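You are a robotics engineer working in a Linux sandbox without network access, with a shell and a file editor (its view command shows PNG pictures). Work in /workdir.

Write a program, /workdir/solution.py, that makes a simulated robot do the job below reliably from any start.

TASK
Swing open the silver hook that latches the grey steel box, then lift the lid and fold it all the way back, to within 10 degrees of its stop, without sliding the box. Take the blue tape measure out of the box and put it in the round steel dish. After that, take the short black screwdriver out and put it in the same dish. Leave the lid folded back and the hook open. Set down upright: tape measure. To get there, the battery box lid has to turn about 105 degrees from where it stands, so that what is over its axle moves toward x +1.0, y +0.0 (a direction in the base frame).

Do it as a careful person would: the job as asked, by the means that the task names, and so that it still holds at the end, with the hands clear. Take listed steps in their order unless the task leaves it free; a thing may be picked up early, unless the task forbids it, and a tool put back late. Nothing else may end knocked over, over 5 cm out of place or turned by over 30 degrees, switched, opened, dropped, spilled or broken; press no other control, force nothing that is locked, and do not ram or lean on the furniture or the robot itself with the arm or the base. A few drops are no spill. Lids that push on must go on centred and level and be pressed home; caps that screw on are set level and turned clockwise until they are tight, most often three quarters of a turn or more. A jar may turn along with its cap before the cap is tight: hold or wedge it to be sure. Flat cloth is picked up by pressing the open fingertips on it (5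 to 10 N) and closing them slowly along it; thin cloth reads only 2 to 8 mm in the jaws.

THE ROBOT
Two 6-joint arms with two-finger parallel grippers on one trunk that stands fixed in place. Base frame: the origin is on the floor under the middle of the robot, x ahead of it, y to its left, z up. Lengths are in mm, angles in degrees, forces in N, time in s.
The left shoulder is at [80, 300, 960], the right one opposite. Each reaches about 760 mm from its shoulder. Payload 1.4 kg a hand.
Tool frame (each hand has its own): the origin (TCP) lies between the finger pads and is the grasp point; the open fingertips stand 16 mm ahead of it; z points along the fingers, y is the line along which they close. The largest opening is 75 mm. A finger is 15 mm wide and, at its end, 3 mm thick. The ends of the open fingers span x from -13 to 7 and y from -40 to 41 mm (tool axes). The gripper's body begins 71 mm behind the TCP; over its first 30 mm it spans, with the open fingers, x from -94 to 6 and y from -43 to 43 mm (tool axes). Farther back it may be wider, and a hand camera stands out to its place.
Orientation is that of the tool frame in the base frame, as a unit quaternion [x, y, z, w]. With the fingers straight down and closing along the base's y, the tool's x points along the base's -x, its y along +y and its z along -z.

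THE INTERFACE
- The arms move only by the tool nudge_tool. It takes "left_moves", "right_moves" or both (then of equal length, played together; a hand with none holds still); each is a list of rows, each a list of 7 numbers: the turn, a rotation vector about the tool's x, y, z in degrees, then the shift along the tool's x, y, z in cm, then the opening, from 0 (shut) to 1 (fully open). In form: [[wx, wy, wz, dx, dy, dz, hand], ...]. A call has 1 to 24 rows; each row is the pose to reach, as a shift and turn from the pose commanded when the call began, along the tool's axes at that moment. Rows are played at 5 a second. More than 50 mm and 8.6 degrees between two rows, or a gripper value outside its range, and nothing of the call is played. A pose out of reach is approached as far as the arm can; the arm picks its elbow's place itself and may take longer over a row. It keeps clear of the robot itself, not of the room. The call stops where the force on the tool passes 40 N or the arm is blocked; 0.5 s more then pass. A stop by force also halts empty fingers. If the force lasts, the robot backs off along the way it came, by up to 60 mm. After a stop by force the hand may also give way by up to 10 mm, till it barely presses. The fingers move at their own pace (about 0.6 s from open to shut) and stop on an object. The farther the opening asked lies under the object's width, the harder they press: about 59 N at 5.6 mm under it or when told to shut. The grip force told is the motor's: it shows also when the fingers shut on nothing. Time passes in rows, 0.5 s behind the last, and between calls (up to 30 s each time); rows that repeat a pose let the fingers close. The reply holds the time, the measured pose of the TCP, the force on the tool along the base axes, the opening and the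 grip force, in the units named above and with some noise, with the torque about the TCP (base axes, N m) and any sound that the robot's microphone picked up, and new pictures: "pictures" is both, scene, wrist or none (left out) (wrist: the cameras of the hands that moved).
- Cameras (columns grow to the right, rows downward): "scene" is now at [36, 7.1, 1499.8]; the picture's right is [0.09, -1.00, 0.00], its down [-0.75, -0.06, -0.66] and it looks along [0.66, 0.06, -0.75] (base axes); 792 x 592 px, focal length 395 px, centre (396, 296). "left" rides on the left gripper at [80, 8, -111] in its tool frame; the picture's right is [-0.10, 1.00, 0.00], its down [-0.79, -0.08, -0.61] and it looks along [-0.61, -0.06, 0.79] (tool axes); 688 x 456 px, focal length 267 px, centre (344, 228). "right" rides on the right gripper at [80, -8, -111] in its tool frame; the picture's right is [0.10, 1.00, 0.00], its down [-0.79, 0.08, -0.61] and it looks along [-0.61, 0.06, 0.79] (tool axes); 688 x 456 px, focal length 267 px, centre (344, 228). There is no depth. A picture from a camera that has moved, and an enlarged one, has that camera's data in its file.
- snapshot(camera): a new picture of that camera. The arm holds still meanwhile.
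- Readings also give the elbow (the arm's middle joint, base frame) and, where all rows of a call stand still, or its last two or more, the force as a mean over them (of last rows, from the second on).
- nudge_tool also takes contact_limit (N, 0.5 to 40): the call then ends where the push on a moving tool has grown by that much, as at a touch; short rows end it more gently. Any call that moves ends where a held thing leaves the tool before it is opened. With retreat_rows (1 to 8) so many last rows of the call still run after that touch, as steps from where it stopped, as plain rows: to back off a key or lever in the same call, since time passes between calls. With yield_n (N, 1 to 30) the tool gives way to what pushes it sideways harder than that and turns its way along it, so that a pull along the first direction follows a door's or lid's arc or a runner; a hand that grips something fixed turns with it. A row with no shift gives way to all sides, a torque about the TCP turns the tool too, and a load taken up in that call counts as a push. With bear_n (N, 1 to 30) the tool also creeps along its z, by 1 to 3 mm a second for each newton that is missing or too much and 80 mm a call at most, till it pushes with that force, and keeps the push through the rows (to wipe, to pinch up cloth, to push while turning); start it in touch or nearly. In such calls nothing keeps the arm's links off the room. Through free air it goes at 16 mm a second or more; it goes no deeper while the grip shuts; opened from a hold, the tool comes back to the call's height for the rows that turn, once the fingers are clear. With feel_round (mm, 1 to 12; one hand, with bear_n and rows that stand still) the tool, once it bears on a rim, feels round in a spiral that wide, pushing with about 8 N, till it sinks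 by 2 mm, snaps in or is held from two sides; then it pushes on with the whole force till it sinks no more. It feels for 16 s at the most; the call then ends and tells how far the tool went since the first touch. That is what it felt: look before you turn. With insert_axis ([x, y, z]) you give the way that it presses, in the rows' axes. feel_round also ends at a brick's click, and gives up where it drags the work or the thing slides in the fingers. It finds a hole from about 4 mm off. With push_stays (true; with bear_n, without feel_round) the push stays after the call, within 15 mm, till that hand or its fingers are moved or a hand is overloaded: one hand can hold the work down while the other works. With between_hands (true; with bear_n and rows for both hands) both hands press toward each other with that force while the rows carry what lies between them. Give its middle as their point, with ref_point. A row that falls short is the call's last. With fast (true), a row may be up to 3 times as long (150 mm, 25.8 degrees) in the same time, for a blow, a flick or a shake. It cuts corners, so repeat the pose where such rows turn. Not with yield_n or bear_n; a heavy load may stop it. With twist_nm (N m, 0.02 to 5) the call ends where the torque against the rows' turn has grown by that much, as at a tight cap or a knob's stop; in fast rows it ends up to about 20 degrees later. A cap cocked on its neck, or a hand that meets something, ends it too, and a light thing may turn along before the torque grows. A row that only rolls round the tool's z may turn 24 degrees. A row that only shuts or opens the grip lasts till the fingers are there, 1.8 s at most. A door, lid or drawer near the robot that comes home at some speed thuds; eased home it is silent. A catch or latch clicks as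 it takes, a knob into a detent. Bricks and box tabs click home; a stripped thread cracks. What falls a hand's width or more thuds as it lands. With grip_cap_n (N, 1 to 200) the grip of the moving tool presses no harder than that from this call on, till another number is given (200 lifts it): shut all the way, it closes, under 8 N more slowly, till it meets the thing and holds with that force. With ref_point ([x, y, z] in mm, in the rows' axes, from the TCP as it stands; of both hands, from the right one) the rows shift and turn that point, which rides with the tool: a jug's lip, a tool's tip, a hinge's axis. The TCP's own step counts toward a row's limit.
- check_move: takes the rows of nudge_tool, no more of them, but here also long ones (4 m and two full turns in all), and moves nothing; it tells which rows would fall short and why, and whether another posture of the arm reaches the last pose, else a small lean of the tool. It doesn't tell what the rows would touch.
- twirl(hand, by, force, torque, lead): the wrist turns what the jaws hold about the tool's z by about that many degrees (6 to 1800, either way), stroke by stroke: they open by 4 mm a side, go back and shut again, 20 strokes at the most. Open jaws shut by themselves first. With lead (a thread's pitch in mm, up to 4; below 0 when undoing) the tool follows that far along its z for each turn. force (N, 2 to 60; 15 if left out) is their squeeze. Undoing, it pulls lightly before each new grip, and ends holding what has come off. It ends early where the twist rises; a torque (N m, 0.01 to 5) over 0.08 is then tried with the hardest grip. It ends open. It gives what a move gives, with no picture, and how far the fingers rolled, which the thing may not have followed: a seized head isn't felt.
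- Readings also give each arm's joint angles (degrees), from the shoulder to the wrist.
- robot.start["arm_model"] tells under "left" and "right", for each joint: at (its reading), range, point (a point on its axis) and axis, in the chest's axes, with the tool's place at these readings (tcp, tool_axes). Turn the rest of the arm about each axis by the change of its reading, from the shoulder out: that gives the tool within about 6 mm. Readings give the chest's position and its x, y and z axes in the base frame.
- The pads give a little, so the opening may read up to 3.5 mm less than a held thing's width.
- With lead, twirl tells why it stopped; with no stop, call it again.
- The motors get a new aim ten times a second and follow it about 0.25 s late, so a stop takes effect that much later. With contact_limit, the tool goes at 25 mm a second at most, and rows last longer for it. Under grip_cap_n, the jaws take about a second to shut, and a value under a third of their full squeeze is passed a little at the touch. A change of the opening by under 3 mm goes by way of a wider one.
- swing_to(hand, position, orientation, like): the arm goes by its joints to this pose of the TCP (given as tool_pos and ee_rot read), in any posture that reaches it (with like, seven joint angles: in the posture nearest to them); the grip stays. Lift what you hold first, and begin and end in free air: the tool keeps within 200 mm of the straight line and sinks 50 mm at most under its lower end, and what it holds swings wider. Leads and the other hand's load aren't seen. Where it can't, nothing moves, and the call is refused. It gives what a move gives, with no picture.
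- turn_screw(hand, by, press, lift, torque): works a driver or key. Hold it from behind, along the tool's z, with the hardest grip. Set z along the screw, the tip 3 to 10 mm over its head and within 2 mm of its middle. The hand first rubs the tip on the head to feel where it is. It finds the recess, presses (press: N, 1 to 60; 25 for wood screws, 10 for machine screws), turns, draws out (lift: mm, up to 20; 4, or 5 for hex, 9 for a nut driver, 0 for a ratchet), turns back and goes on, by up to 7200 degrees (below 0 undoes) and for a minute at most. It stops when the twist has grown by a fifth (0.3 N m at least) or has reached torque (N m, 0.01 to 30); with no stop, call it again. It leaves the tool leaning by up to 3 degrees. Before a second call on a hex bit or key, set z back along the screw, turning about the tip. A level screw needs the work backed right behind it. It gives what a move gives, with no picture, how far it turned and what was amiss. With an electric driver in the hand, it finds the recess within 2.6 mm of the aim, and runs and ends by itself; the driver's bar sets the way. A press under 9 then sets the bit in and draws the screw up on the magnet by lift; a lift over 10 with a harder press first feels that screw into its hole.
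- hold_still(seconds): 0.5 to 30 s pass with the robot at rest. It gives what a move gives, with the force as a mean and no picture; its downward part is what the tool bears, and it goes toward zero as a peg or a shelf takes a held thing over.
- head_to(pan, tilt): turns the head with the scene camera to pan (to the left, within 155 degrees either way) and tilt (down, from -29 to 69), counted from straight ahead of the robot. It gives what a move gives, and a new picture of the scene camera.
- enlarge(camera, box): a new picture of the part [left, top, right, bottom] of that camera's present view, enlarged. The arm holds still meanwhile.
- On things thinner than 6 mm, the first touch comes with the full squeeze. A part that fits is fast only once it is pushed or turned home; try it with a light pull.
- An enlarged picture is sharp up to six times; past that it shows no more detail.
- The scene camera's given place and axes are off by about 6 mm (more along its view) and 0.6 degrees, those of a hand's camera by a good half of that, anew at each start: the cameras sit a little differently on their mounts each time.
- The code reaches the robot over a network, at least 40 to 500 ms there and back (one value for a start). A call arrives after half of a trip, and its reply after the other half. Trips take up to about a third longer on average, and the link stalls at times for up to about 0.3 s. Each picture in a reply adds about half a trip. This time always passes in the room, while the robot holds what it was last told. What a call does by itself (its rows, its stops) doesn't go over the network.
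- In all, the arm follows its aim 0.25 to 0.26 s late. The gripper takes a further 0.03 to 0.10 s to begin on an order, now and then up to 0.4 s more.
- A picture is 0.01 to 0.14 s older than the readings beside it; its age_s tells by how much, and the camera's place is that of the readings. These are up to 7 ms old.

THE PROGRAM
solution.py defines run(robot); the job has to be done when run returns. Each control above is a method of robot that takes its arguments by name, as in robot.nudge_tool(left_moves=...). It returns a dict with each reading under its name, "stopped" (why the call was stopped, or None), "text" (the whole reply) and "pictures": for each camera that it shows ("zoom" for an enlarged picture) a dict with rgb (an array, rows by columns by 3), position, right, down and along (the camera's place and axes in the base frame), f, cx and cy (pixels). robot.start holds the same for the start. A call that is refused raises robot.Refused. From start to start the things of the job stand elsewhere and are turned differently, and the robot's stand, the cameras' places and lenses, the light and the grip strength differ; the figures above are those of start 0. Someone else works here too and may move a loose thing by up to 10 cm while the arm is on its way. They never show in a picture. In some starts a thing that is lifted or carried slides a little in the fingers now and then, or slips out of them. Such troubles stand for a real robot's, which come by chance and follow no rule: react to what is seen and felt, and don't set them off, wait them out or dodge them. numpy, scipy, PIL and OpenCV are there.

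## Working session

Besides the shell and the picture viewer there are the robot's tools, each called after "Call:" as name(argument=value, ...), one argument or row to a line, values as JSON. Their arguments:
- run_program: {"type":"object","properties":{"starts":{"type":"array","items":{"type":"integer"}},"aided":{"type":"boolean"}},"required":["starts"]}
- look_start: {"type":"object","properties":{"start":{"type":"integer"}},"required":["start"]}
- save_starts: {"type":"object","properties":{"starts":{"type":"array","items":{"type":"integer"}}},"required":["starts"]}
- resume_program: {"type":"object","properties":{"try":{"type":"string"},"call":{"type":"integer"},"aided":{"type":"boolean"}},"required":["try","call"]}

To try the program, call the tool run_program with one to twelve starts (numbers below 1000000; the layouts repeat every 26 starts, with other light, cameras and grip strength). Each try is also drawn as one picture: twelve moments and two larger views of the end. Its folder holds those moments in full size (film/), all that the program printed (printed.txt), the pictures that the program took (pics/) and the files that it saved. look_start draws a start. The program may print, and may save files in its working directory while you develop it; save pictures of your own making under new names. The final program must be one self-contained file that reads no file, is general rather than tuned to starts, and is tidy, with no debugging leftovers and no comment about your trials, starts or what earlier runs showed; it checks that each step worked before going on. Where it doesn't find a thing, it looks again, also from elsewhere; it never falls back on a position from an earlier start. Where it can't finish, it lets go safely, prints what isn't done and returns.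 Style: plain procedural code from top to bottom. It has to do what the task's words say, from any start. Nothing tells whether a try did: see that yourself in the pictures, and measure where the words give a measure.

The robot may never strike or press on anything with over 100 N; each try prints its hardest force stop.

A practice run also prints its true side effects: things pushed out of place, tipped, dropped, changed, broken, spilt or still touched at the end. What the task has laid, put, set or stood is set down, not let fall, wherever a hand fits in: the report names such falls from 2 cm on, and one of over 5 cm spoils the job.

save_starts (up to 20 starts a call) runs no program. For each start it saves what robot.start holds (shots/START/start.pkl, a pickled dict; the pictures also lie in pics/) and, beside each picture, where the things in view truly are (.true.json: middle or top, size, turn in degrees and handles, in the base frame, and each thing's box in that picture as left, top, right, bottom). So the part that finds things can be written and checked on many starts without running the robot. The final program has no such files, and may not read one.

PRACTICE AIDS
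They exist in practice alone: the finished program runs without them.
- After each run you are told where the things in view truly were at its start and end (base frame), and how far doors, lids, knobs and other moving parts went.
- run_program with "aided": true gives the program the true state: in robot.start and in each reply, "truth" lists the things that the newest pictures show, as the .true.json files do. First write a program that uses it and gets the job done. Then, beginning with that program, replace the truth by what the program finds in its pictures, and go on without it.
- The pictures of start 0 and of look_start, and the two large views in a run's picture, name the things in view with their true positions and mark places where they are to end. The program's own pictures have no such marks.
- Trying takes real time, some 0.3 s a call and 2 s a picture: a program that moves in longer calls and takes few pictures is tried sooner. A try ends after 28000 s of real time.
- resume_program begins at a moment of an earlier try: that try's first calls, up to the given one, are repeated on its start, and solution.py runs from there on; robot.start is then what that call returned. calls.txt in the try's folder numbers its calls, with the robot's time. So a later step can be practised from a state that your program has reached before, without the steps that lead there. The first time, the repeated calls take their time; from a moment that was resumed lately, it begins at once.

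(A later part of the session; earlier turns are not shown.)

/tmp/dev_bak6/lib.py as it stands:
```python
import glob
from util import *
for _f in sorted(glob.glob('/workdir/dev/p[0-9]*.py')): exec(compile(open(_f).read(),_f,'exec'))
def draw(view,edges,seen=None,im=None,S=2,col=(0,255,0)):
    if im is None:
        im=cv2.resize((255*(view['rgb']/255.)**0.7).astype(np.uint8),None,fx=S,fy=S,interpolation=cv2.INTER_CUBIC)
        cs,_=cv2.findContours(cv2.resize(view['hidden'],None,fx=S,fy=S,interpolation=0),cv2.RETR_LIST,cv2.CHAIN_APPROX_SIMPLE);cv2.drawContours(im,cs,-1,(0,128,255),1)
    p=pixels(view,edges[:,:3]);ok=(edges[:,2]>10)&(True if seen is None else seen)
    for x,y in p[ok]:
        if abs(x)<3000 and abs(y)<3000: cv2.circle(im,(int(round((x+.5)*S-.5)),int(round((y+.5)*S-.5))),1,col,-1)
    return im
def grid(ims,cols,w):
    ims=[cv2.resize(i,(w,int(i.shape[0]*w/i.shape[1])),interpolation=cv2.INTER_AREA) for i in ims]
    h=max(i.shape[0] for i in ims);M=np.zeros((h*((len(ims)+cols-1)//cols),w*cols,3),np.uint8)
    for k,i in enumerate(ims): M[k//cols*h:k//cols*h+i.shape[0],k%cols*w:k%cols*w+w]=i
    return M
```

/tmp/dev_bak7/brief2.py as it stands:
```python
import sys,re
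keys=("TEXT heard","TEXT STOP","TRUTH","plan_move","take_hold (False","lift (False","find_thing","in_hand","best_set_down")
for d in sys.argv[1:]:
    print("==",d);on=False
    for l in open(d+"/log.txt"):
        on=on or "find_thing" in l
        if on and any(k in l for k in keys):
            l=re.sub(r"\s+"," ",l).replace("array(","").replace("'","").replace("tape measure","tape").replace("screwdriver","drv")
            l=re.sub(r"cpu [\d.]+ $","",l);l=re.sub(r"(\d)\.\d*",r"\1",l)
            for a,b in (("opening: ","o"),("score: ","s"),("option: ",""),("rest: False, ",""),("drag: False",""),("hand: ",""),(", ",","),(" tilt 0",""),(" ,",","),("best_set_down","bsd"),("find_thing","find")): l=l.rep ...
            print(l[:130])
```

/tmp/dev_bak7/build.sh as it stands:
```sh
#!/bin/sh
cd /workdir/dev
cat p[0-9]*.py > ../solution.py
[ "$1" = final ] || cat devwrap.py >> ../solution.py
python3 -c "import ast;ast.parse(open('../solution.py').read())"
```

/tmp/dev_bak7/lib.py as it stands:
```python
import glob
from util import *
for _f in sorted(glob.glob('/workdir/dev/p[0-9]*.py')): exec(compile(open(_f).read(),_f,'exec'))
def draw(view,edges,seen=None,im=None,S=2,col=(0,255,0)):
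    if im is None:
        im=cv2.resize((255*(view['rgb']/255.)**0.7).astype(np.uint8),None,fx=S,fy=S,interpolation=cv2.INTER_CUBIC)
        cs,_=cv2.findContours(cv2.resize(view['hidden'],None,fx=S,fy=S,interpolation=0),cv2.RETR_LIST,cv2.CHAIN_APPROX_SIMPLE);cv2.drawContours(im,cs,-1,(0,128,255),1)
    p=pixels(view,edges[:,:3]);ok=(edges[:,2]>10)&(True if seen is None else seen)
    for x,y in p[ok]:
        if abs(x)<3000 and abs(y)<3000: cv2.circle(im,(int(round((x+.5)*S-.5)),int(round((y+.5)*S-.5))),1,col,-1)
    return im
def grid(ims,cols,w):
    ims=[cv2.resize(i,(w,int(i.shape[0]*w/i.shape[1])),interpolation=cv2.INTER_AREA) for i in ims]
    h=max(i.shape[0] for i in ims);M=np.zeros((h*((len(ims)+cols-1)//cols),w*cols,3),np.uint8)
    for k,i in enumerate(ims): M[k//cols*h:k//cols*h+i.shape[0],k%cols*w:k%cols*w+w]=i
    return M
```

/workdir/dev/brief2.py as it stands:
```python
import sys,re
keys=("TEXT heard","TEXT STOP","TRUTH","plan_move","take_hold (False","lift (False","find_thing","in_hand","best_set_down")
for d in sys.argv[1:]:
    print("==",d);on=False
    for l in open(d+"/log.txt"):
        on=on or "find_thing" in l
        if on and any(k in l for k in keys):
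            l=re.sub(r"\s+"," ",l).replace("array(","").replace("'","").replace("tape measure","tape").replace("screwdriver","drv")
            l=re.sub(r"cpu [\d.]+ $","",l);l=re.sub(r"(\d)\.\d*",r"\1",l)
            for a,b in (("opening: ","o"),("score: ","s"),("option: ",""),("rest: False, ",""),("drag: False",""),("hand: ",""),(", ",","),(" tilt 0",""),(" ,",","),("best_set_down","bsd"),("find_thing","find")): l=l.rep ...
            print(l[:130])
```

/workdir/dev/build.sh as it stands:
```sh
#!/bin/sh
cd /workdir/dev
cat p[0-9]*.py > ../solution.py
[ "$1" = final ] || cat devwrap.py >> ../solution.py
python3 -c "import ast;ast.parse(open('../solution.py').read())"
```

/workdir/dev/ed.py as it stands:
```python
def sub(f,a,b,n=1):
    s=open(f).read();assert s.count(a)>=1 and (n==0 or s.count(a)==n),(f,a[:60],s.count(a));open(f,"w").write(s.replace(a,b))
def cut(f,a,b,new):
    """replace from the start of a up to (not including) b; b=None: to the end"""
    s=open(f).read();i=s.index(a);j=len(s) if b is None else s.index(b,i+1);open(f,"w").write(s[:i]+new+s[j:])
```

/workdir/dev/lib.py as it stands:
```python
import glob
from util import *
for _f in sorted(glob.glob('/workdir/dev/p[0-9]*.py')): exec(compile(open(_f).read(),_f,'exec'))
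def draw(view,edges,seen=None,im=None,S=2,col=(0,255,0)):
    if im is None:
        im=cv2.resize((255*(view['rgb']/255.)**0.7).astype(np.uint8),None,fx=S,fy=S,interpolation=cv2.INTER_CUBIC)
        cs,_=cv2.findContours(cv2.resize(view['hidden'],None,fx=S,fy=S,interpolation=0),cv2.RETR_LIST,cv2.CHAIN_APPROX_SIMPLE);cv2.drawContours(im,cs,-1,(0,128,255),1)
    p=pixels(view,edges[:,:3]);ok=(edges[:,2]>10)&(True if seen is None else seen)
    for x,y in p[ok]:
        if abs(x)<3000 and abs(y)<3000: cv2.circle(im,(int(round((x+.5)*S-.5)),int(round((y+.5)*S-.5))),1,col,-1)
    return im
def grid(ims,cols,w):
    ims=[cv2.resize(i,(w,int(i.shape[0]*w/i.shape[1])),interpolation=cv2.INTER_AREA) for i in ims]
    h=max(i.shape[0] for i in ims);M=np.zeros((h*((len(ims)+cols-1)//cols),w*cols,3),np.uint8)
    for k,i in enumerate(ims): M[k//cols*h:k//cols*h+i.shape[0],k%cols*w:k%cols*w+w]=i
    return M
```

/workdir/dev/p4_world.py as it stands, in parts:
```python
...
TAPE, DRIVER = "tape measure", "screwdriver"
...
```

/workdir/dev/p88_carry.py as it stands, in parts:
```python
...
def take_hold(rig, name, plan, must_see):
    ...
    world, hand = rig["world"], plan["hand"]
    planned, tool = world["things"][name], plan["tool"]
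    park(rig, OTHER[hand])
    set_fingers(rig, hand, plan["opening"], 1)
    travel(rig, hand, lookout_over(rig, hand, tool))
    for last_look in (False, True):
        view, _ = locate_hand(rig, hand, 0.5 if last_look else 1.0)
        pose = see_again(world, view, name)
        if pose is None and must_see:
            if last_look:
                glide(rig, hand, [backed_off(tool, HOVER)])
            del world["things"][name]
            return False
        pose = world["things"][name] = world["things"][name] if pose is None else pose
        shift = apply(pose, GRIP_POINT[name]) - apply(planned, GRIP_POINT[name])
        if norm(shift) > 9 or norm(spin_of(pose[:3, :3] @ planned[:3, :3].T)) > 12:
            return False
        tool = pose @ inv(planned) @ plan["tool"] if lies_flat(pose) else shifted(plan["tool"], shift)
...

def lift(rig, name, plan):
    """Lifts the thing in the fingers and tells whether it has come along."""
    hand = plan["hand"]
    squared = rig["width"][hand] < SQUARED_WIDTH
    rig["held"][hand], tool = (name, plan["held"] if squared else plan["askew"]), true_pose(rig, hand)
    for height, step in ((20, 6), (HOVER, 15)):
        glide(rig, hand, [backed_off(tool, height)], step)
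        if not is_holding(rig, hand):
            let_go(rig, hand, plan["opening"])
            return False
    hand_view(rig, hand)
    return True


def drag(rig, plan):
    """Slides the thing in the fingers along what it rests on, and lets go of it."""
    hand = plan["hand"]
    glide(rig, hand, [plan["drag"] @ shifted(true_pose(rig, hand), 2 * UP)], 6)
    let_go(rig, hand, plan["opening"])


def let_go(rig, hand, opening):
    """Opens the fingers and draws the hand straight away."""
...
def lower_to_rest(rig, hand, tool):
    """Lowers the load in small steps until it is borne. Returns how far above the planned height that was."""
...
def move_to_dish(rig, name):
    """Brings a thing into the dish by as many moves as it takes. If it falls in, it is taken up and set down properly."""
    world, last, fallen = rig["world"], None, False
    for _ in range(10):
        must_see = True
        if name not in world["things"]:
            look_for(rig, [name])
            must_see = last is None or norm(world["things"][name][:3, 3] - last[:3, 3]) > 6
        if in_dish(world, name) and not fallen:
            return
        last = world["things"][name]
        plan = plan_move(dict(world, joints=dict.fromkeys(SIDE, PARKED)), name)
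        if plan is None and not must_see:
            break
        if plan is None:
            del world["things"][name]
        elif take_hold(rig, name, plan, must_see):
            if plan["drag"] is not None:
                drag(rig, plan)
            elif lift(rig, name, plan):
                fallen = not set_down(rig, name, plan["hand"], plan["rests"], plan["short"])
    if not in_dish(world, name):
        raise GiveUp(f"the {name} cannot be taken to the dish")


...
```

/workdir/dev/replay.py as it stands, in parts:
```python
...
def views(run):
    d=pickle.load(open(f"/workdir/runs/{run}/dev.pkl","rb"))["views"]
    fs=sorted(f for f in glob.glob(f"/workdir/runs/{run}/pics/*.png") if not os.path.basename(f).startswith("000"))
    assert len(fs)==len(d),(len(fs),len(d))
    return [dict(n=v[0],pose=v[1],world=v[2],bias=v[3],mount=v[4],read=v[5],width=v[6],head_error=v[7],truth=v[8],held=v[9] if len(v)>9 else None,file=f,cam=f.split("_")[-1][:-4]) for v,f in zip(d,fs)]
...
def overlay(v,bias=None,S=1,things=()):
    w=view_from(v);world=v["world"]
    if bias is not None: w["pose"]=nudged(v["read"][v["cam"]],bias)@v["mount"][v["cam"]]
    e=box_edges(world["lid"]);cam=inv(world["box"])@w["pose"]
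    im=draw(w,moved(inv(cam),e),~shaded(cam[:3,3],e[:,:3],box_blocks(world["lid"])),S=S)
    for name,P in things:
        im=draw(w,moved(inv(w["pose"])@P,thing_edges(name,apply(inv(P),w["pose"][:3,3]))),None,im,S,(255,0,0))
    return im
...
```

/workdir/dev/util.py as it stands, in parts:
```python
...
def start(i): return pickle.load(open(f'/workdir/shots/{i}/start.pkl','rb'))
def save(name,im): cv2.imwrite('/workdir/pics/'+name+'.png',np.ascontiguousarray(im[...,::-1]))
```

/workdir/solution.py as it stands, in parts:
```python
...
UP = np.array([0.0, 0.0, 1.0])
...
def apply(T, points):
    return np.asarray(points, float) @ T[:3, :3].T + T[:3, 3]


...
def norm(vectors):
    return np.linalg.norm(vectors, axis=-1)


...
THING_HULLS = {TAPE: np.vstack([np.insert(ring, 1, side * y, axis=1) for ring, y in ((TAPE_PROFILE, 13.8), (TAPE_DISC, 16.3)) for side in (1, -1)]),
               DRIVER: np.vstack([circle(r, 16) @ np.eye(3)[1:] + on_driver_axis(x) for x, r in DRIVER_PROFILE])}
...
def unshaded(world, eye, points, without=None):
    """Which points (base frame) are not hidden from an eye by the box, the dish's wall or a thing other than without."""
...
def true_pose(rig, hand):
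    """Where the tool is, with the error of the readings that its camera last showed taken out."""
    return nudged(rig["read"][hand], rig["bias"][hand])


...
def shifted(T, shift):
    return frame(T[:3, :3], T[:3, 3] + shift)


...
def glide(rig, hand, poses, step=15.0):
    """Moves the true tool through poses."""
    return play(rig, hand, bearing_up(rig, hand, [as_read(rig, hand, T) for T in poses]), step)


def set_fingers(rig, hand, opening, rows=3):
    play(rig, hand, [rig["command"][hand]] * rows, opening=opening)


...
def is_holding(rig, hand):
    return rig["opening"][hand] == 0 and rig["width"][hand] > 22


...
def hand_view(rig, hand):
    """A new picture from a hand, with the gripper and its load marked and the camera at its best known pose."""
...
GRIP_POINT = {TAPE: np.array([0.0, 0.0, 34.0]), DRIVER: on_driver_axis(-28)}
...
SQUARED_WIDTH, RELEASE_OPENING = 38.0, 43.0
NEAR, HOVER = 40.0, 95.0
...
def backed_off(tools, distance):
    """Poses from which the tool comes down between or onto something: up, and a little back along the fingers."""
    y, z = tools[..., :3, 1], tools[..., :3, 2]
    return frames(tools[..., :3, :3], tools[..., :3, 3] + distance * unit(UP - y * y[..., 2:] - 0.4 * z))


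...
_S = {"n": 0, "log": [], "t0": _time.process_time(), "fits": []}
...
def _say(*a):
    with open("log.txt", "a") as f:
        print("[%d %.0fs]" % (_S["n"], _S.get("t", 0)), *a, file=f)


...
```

```bash
cd /workdir/runs; python ../dev/brief2.py 023_start136 | cut -c1-200 | head -50; grep "take_hold r\|take_hold l\|<lift\|let_go" 023_start136/log.txt | cut -c1-130 | head -40
```

```text
== 023_start136
[8 223s] find (tape,([ -48,-34,1764,147]),sc120)) 
[8 223s] find (drv,([-10,59,764,-89]),sc127)) 
[8 223s] plan_move {right,o75,s-71,[180,0,0,0,0,13,4],rest: True,} 
[22 276s] TRUTH {tape: [-52,-33,847,148] tilt 90} 
[22 276s] bsd {s-64,[0,10],} [ -10 -60 1764 90] 
[24 280s] TRUTH {tape: [-10,-54,891,94] tilt 90} 
[26 285s] TRUTH {tape: [-10,-56,807,93] tilt 90} 
[41 303s] TRUTH {tape: [-13,-61,764,93] tilt 90} 
[41 303s] plan_move {right,o75,s-46,[270,30,0,0,4,13,3],rest: True,} 
[48 328s] take_hold (False,tape) 
[55 344s] find (tape,([ -12,-61,1764,92]),sc126)) 
[55 344s] plan_move {right,o75,s-45,[270,30,0,0,4,13,3],rest: True,} 
[68 387s] TRUTH {tape: [-29,-57,846,93] tilt 89} 
[68 387s] bsd {s-31,[-10,0],} [ -10 -125 764 180] 
[70 393s] TRUTH {tape: [-15,-92,900,178] tilt 10} 
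[72 398s] TRUTH {tape: [-8,-110,805,-179] tilt 9} 
[86 415s] TRUTH {tape: [-10,-122,764,-179] tilt 1} 
[86 415s] plan_move {right,o58,s-10,[180,20,0,0,1,16,12],} 
[102 446s] TRUTH {tape: [-21,-120,847,179] tilt 1} 
[102 446s] bsd {s-6,[0,10],} [ -97 -386 774 150] 
[105 457s] TRUTH {tape: [-115,-379,853,150] tilt 11} 
[107 460s] TRUTH {tape: [-109,-388,819,150] tilt 12} 
[121 477s] TRUTH {tape: [-99,-391,774,152] tilt 1,stee: [-82,-361,760,-151]} 
[121 477s] plan_move {right,o58,s-9,[180,20,0,0,0,13,11],} 
[136 509s] TRUTH {stub: [-13,57,847,-91] tilt 1} 
[136 509s] bsd {s-8,[20,0],} [ -94 -341 774 -174] 
[138 515s] TRUTH {stub: [-116,-284,908,179] tilt 32} 
[140 521s] TRUTH {stub: [-97,-325,804,-176] tilt 28} 
[155 540s] TRUTH {stub: [-85,-346,768,-178] tilt 22,stee: [-82,-361,760,-152]} 
[9 250s] set_fingers<take_hold r at [-942.5   74.5 1067.6] lag [-0.6 -0.   2.4] F [-0.3 -0.3  0.6] w 74.8 
[11 256s] travel<take_hold r at [-548.3 -411.   999.3] lag [-1.6 -0.1 -1.5] F [-0.7 -5.5  3.5] w 74.8 
[12 261s] travel<take_hold r at [-52.3 -33.5 936.6] lag [-0.2 -1.   3.3] F [ 2.2 -1.2  0.6] w 74.8 
[14 265s] travel<take_hold r at [-51.6 -31.9 827.8] lag [0.7 0.8 4.5] F [-1.3  1.5  1.8] w 74.8 
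[15 266s] settle<take_hold r at [-50.9 -33.3 825.1] lag [1.5 0.4 6.1] F [-1.2  1.5  1.4] w 74.8 
[17 269s] glide<take_hold r at [-52.  -28.8 798. ] lag [1.5 0.9 5.7] F [ 1.9 -1.3  0.4] w 74.8 
[18 270s] settle<take_hold r at [-52.3 -30.6 784. ] lag [ 2.8 -0.1  6.4] F [-0.9 -0.6  1.7] w 74.8 
[19 272s] set_fingers<take_hold r at [-52.8 -30.7 783.6] lag [ 2.3 -0.2  6. ] F [ 3.8 -0.7  2.4] w 67.2 
[20 274s] glide<lift r at [-55.2 -29.8 796.8] lag [ -3.9   0.8 -14.2] F [11.6 -2.  -5.4] w 67.2 
[21 276s] glide<lift r at [-56.3 -30.2 868.3] lag [ -3.5   0.2 -17.8] F [ 0.5  0.2 -4.9] w 67.2 
[37 298s] set_fingers<let_go r at [ -8.2 -56.1 788.7] lag [-0.7  0.3  5.6] F [-2.3  0.7  1.7] w 74.9 
[38 301s] glide<let_go r at [-13.3 -53.8 817.6] lag [ -4.3   0.3 -11. ] F [-0.9 -0.1 -1.5] w 74.9 
[39 302s] glide<let_go r at [-13.3 -52.9 873.9] lag [-3.1 -1.6 -9.7] F [ 0.4 -1.9 -1.6] w 74.9 
[42 314s] set_fingers<take_hold r at [-13.4 -53.  875. ] lag [-2.4 -1.1 -8.7] F [ 0.4 -0.8 -1.2] w 74.9 
[43 319s] travel<take_hold r at [-59.6 -63.2 935.5] lag [-0.2 -0.8 -5.2] F [-2.   1.  -2.6] w 74.9 
[45 325s] travel<take_hold r at [-44.6 -61.  828. ] lag [-0.6  1.  -4. ] F [ 4.9 -1.  -0.9] w 74.9 
[46 326s] settle<take_hold r at [-44.6 -62.4 831.6] lag [-1.2  0.6 -4.3] F [ 5.4 -1.4 -0.3] w 74.9 
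[48 328s] glide<take_hold r at [-53.9 -61.7 878.6] lag [-1.8  0.6 -7.8] F [-0.8 -0.6 -2.9] w 74.9 
[56 360s] set_fingers<take_hold r at [-942.6   75.1 1067.6] lag [0.8 0.1 2.4] F [ 5.3 -0.2 -2.4] w 74.9 
[57 365s] travel<take_hold r at [-566.2 -408.1 1003.5] lag [-2.3 -0.1 -1.3] F [ 0.7  3.5 -1.3] w 74.9 
[58 371s] travel<take_hold r at [-61.1 -64.7 939.4] lag [-0.9 -1.  -1.4] F [-2.2  0.9 -0.8] w 74.9 
[60 377s] travel<take_hold r at [-44.1 -61.7 828.4] lag [-0.1  0.4 -3.5] F [ 6.9 -1.2 -0.8] w 74.9 
[62 379s] settle<take_hold r at [-44.9 -61.6 830. ] lag [-1.5 -0.4 -5.6] F [ 4.  -2.1 -2.5] w 74.9 
[63 381s] glide<take_hold r at [-38.4 -63.3 806.5] lag [ 1.1 -1.4  5.3] F [-0.1  0.1  1.3] w 74.9 
[64 382s] settle<take_hold r at [-38.1 -62.  790.9] lag [-0.3 -2.   3.2] F [-0.7 -0.4  2.3] w 74.9 
[65 383s] set_fingers<take_hold r at [-38.1 -61.8 790.9] lag [-0.3 -1.8  3.2] F [-3.4  0.1  0.1] w 64.0 
[66 385s] glide<lift r at [-43.9 -61.6 802.8] lag [-12.9   2.6 -18.6] F [ 0.9 -0.6 -5.5] w 64.0 
[67 387s] glide<lift r at [-55.1 -60.9 875.4] lag [-11.7   3.8 -20.4] F [ 1.1  0.2 -6. ] w 64.0 
[82 410s] set_fingers<let_go r at [  -9.4 -119.8  832.5] lag [-0.2  2.8 -1.4] F [-5.   0.1 -0.1] w 74.8 
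[83 412s] glide<let_go r at [ -13.1 -111.7  862.3] lag [-2.8 -1.7 -9. ] F [ 2.6 -0.  -3.3] w 74.8 
[84 414s] glide<let_go r at [-14.3 -98.5 915.9] lag [-2.8 -1.7 -8.7] F [-4.5 -1.9 -2.8] w 74.8 
[87 418s] set_fingers<take_hold r at [ -14.1 -101.   917.3] lag [-1.9 -1.7 -7. ] F [ 3.   0.1 -0.3] w 58.0 
[88 422s] travel<take_hold r at [ -26.5 -130.7  916.1] lag [0.5 0.6 2.2] F [-7.7  1.3 -2.2] w 58.0 
[89 425s] travel<take_hold r at [ -27.2 -122.7  938.6] lag [-0.2  0.6 -1.2] F [-2.8  1.9 -1.8] w 58.0 
[91 431s] travel<take_hold r at [ -13.  -121.5  904.2] lag [-1.3  0.7 -6. ] F [ 7.9 -2.4  1.8] w 58.0 
[92 434s] travel<take_hold r at [ -19.7 -121.6  844.6] lag [-2.   0.4 -5.6] F [ 6.5 -1.9  0.4] w 58.0 
[93 435s] settle<take_hold r at [ -17.8 -121.4  848. ] lag [-2.3  0.1 -7.4] F [ 3.8 -1.9  0.2] w 58.0 
[95 438s] glide<take_hold r at [ -14.  -119.8  826.1] lag [2.1 0.4 6.7] F [-7.   2.5  1.2] w 58.0 
[96 439s] settle<take_hold r at [ -15.7 -121.2  808.6] lag [ 2.5 -0.4  6.3] F [ 4.4 -1.8  1.1] w 58.0 
[97 440s] settle<take_hold r at [ -17.2 -119.   807.5] lag [-0.8 -0.4  2.3] F [-6.7  2.2  0.7] w 58.0 
```

View /workdir/runs/023_start136/film.png

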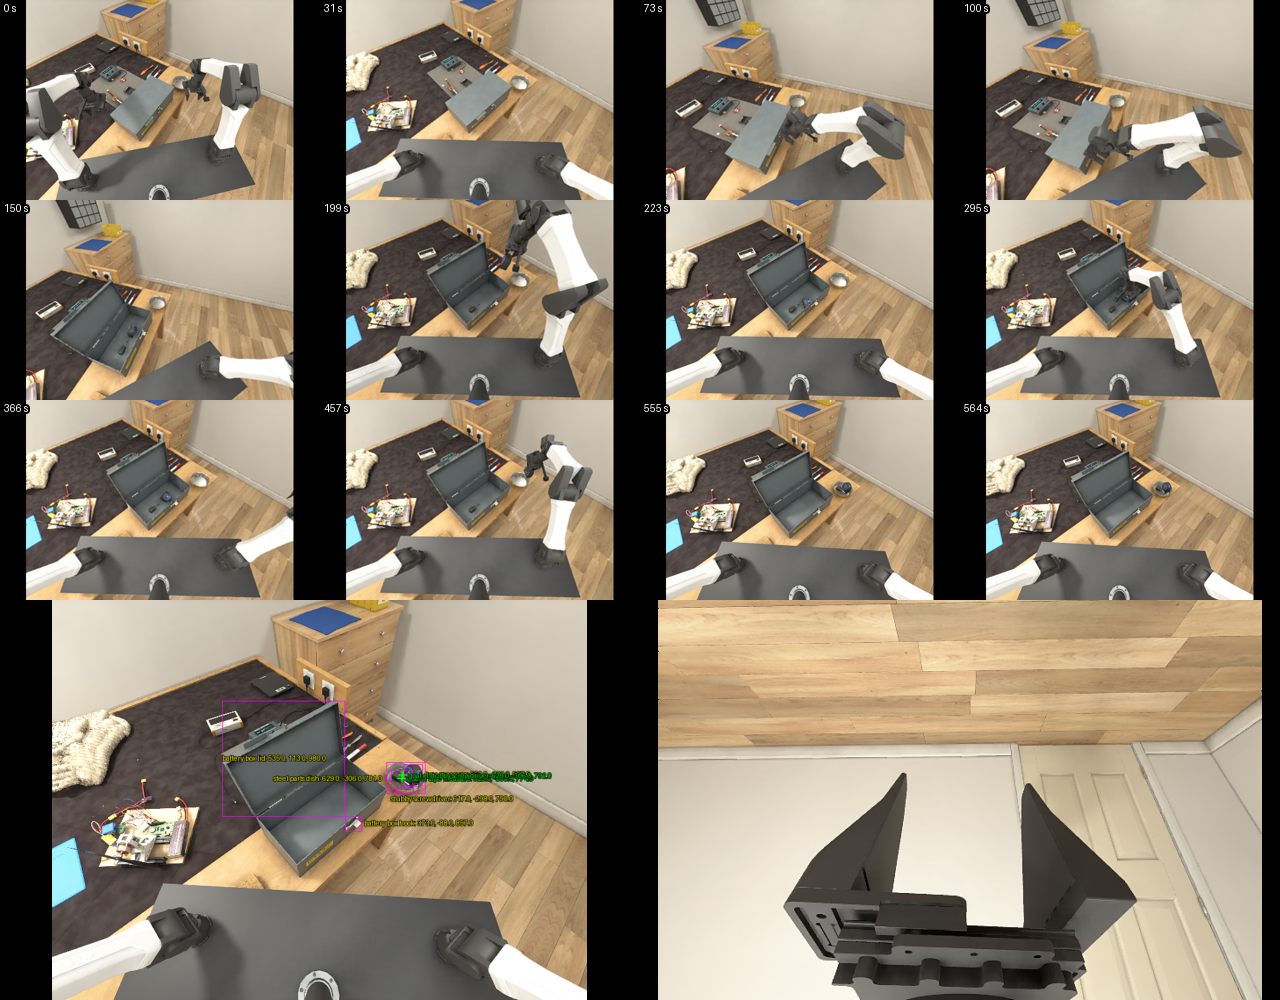

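```bash
cd /workdir/runs; grep "^\[4[1-8] \|^\[6[01] " 023_start136/log.txt | grep -v "free_path\|travel\|hand_view" | cut -c1-150; cd ../dev; python - <<'EOF'
from replay import *
V=views("023_start136");ims=[]
for v in V:
    if v["n"] in (44,47,61,68) :
        P=v["world"]["things"].get(TAPE)
        ims.append(overlay(v,things=[(TAPE,P)] if P is not None else []))
save("flat",grid(ims[:4],2,688))
EOF
```

```text
[41 303s]     TRUTH {'tape': '[-13, -61, 764, 93] tilt 90'}
[41 303s]   fit locate_hand [ 1.8  1.1 -2.5 -1.7 -4.3  1.1] share 0.93 n 123 se [0.3 0.3 0.2 1.  1.1 0.3]
[41 303s]   fit locate_hand [ 1.8  1.1 -2.5 -1.7 -4.3  1.1] share 0.93 n 123 se [0.3 0.3 0.2 1.  1.1 0.3]
[41 303s]   fit locate_hand [ 1.8  1.1 -2.5 -1.7 -4.3  1.1] share 0.93 n 123 se [0.3 0.3 0.2 1.  1.1 0.3]
[41 303s]   fit locate_hand [ 1.8  1.1 -2.5 -1.7 -4.3  1.1] share 0.93 n 123 se [0.3 0.3 0.2 1.  1.1 0.3]
[41 303s]   fit locate_dish [ 622.5 -307.6    1.8    1.1   -2.5   -1.7   -4.3    1.1] share 0.00 n 0 se [6.  6.  0.6 0.6 0.  0.  0.  1.5]
[41 303s]   fit locate_dish [ 485.  -210.4    1.9    1.    -2.5   -1.7   -4.3    1.1] share 0.48 n 21 se [3.5 2.8 0.5 0.6 0.  0.  0.  1.4]
[41 303s]   fit locate_dish [ 574.5 -256.6    1.8    1.1   -2.5   -1.7   -4.3    1.1] share 0.00 n 0 se [6.  6.  0.6 0.6 0.  0.  0.  1.5]
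[41 303s]   fit locate_dish [ 610.5 -274.6    1.8    1.1   -2.5   -1.7   -4.3    1.1] share 0.00 n 0 se [6.  6.  0.6 0.6 0.  0.  0.  1.5]
[41 303s]   locate_dish (False, array([ -79.4, -358.4,    0. ])) cpu 0.1
[41 303s]   fit_thing ('tape', array([ -11.4,  -60.7, 1763.8,   92.2]), 0.82) cpu 0.1
[41 303s]   fit_thing ('tape', array([ -10.6,  -63.4, 1764. ,  178.4]), 0.51) cpu 0.1
[41 303s]   fit_thing ('tape', array([ -12.1,  -60.1, 1763.7,    0.3]), 0.49) cpu 0.1
[41 303s]   fit_thing ('tape', array([ -11.5,  -60.7, 1763.9,   92.7]), 0.78) cpu 0.1
[41 303s]   fit_thing ('tape', array([ -12.3,  -63.9, 1764. ,  174.1]), 0.56) cpu 0.1
[41 303s]   fit_thing ('tape', array([ -11.9,  -60.2, 1763.8,   -2.9]), 0.58) cpu 0.1
[41 303s]   see_again ('tape measure', array([ -11.4,  -60.7, 1764. ,   92.2])) cpu 0.6
[41 303s]   plan_move {'hand': 'right', 'opening': 75.0, 'score': -46.0, 'option': [270.0, 30.0, 0.0, 0.0, 4.0, 13.3, 3.9], 'rest': True, 'drag': Fals
[42 314s] set_fingers<take_hold r at [-13.4 -53.  875. ] lag [-2.4 -1.1 -8.7] F [ 0.4 -0.8 -1.2] w 74.9 
[44 319s]   fit locate_hand [ 1.6  1.2 -2.  -5.9 -3.9  1.1] share 0.93 n 456 se [0.1 0.1 0.1 0.5 0.4 0.3]
[44 319s]   fit locate_hand [ 1.6  1.2 -2.  -5.9 -3.9  1.1] share 0.93 n 456 se [0.1 0.1 0.1 0.5 0.4 0.3]
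[44 319s]   fit locate_hand [ 1.6  1.2 -2.  -5.9 -3.9  1.1] share 0.93 n 456 se [0.1 0.1 0.1 0.5 0.4 0.3]
[44 319s]   fit locate_hand [ 1.6  1.2 -2.  -5.9 -3.9  1.1] share 0.93 n 457 se [0.1 0.1 0.1 0.5 0.4 0.3]
[44 319s]   fit_thing ('tape', array([ -12.2,  -60.5, 1763.8,   92.6]), 0.84) cpu 0.1
[44 319s]   fit_thing ('tape', array([ -11.5,  -61.2, 1763.6, -177.1]), 0.53) cpu 0.1
[44 319s]   fit_thing ('tape', array([ -12.7,  -60.3, 1763.6,    1.5]), 0.63) cpu 0.1
[44 319s]   fit_thing ('tape', array([ -12.3,  -60.5, 1763.9,   92.7]), 0.81) cpu 0.1
[44 319s]   fit_thing ('tape', array([ -10.8,  -61.1, 1763.6, -169.7]), 0.68) cpu 0.1
[44 319s]   fit_thing ('tape', array([ -12.8,  -60.3, 1764. ,   -2.6]), 0.67) cpu 0.1
[44 319s]   see_again ('tape measure', array([ -12.2,  -60.5, 1764. ,   92.6])) cpu 0.4
[46 326s] settle<take_hold r at [-44.6 -62.4 831.6] lag [-1.2  0.6 -4.3] F [ 5.4 -1.4 -0.3] w 74.9 
[47 326s]   fit locate_hand [ 2.1  1.2 -1.1 -5.8 -6.6  1.7] share 0.98 n 129 se [0.1 0.1 0.1 0.4 0.4 0.1]
[47 326s]   fit_thing ('tape', array([ -12.2,  -60.5, 1764. ,   92.6]), 0.0) cpu 0.0
[47 326s]   fit_thing ('tape', array([ -11.1,  -61.5, 1764. , -177.4]), 0.0) cpu 0.0
[47 326s]   fit_thing ('tape', array([ -11.2,  -59.5, 1764. ,    2.6]), 0.0) cpu 0.0
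[47 326s]   fit_thing ('tape', array([ -12.2,  -60.5, 1764. ,   92.6]), 0.0) cpu 0.0
[47 326s]   fit_thing ('tape', array([ -11.1,  -61.5, 1764. , -177.4]), 0.0) cpu 0.0
[47 326s]   fit_thing ('tape', array([ -11.2,  -59.5, 1764. ,    2.6]), 0.0) cpu 0.0
[47 326s]   see_again ('tape measure', None) cpu 0.3
[48 328s] glide<take_hold r at [-53.9 -61.7 878.6] lag [-1.8  0.6 -7.8] F [-0.8 -0.6 -2.9] w 74.9 
[48 328s]   take_hold (False, 'tape measure') cpu 3.2
[61 377s]   fit locate_hand [ 1.8  1.4 -1.1 -6.  -5.7  1.3] share 1.00 n 75 se [0.1 0.1 0.1 0.4 0.4 0.2]
[61 377s]   fit_thing ('tape', array([ -12.2,  -60.6, 1764. ,   92.7]), 0.0) cpu 0.0
[61 377s]   fit_thing ('tape', array([ -11.2,  -61.6, 1764. , -177.3]), 0.0) cpu 0.0
[61 377s]   fit_thing ('tape', array([ -11.3,  -59.6, 1764. ,    2.7]), 0.0) cpu 0.0
[61 377s]   fit_thing ('tape', array([ -12.2,  -60.6, 1764. ,   92.7]), 0.0) cpu 0.0
[61 377s]   fit_thing ('tape', array([ -11.2,  -61.6, 1764. , -177.3]), 0.0) cpu 0.0
[61 377s]   fit_thing ('tape', array([ -11.3,  -59.6, 1764. ,    2.7]), 0.0) cpu 0.0
[61 377s]   see_again ('tape measure', None) cpu 0.3
```

View /workdir/pics/flat.png

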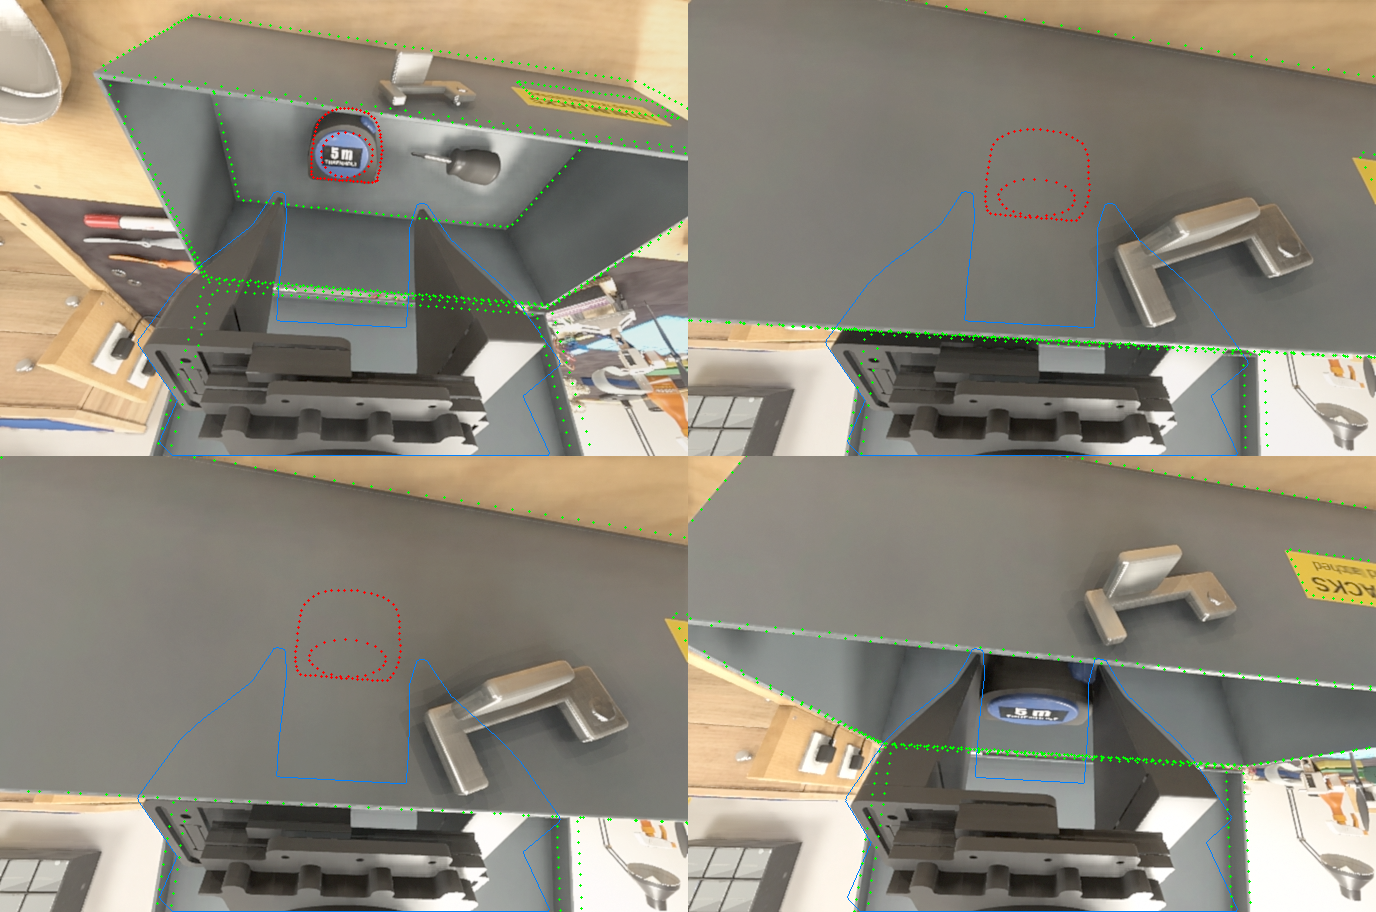

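```bash
cd /workdir/dev; python - <<'EOF'
from ed import *
f="p88_carry.py"
sub(f,'''        if pose is None and must_see:
''','''        in_view = unshaded(world, view["pose"][:3, 3], apply(planned, THING_HULLS[name]), name).mean() > 0.5
        if pose is None and must_see and (in_view or not last_look):
''')
cut(f,"def lift(rig, name, plan):","def drag(",'''def lift(rig, name, plan):
    """Lifts the thing in the fingers and tells whether it has come along. If it has slid far, it is put back for a new grip."""
    hand = plan["hand"]
    held, tool = plan["held"] if rig["width"][hand] < SQUARED_WIDTH else plan["askew"], true_pose(rig, hand)
    rig["held"][hand] = name, held
    for height, step in ((20, 6), (HOVER, 15)):
        if is_holding(rig, hand):
            glide(rig, hand, [backed_off(tool, height)], step)
    if is_holding(rig, hand):
        hand_view(rig, hand)
        slid = apply(tool @ rig["held"][hand][1], GRIP_POINT[name]) - apply(tool @ held, GRIP_POINT[name])
        if norm(slid) < 14:
            return True
        lower_to_rest(rig, hand, shifted(tool, -slid[2] * UP))
    let_go(rig, hand, plan["opening"])
    return False


''')
sub(f,"    for _ in range(10):\n        must_see","    for _ in range(16):\n        must_see")
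EOF
cat > droptest.py <<'EOF'


_sweep = sweep


def sweep(rig, hand, tools, step):
    if rig["held"][hand] and rig["held"][hand][0] == _DROP and not _S.get("dropped"):
        _S["dropped"] = True
        share = np.random.default_rng(int(abs(rig["robot"].start["left_tool_pos"][0]) * 10 + abs(rig["robot"].start["right_tool_pos"][1]) * 1000)).uniform(0.03, 0.75)
        _sweep(rig, hand, tools[:max(3, int(share * len(tools)))], step)
        _say("TEXT heard DROP at share %.2f" % share)
        set_fingers(rig, hand, rig["width"][hand] + 4, 2)
        set_fingers(rig, hand, 0, 2)
        return False
    return _sweep(rig, hand, tools, step)


_DROP = TAPE
EOF
./build.sh; cat droptest.py >> ../solution.py
```

```text
(no output)
```

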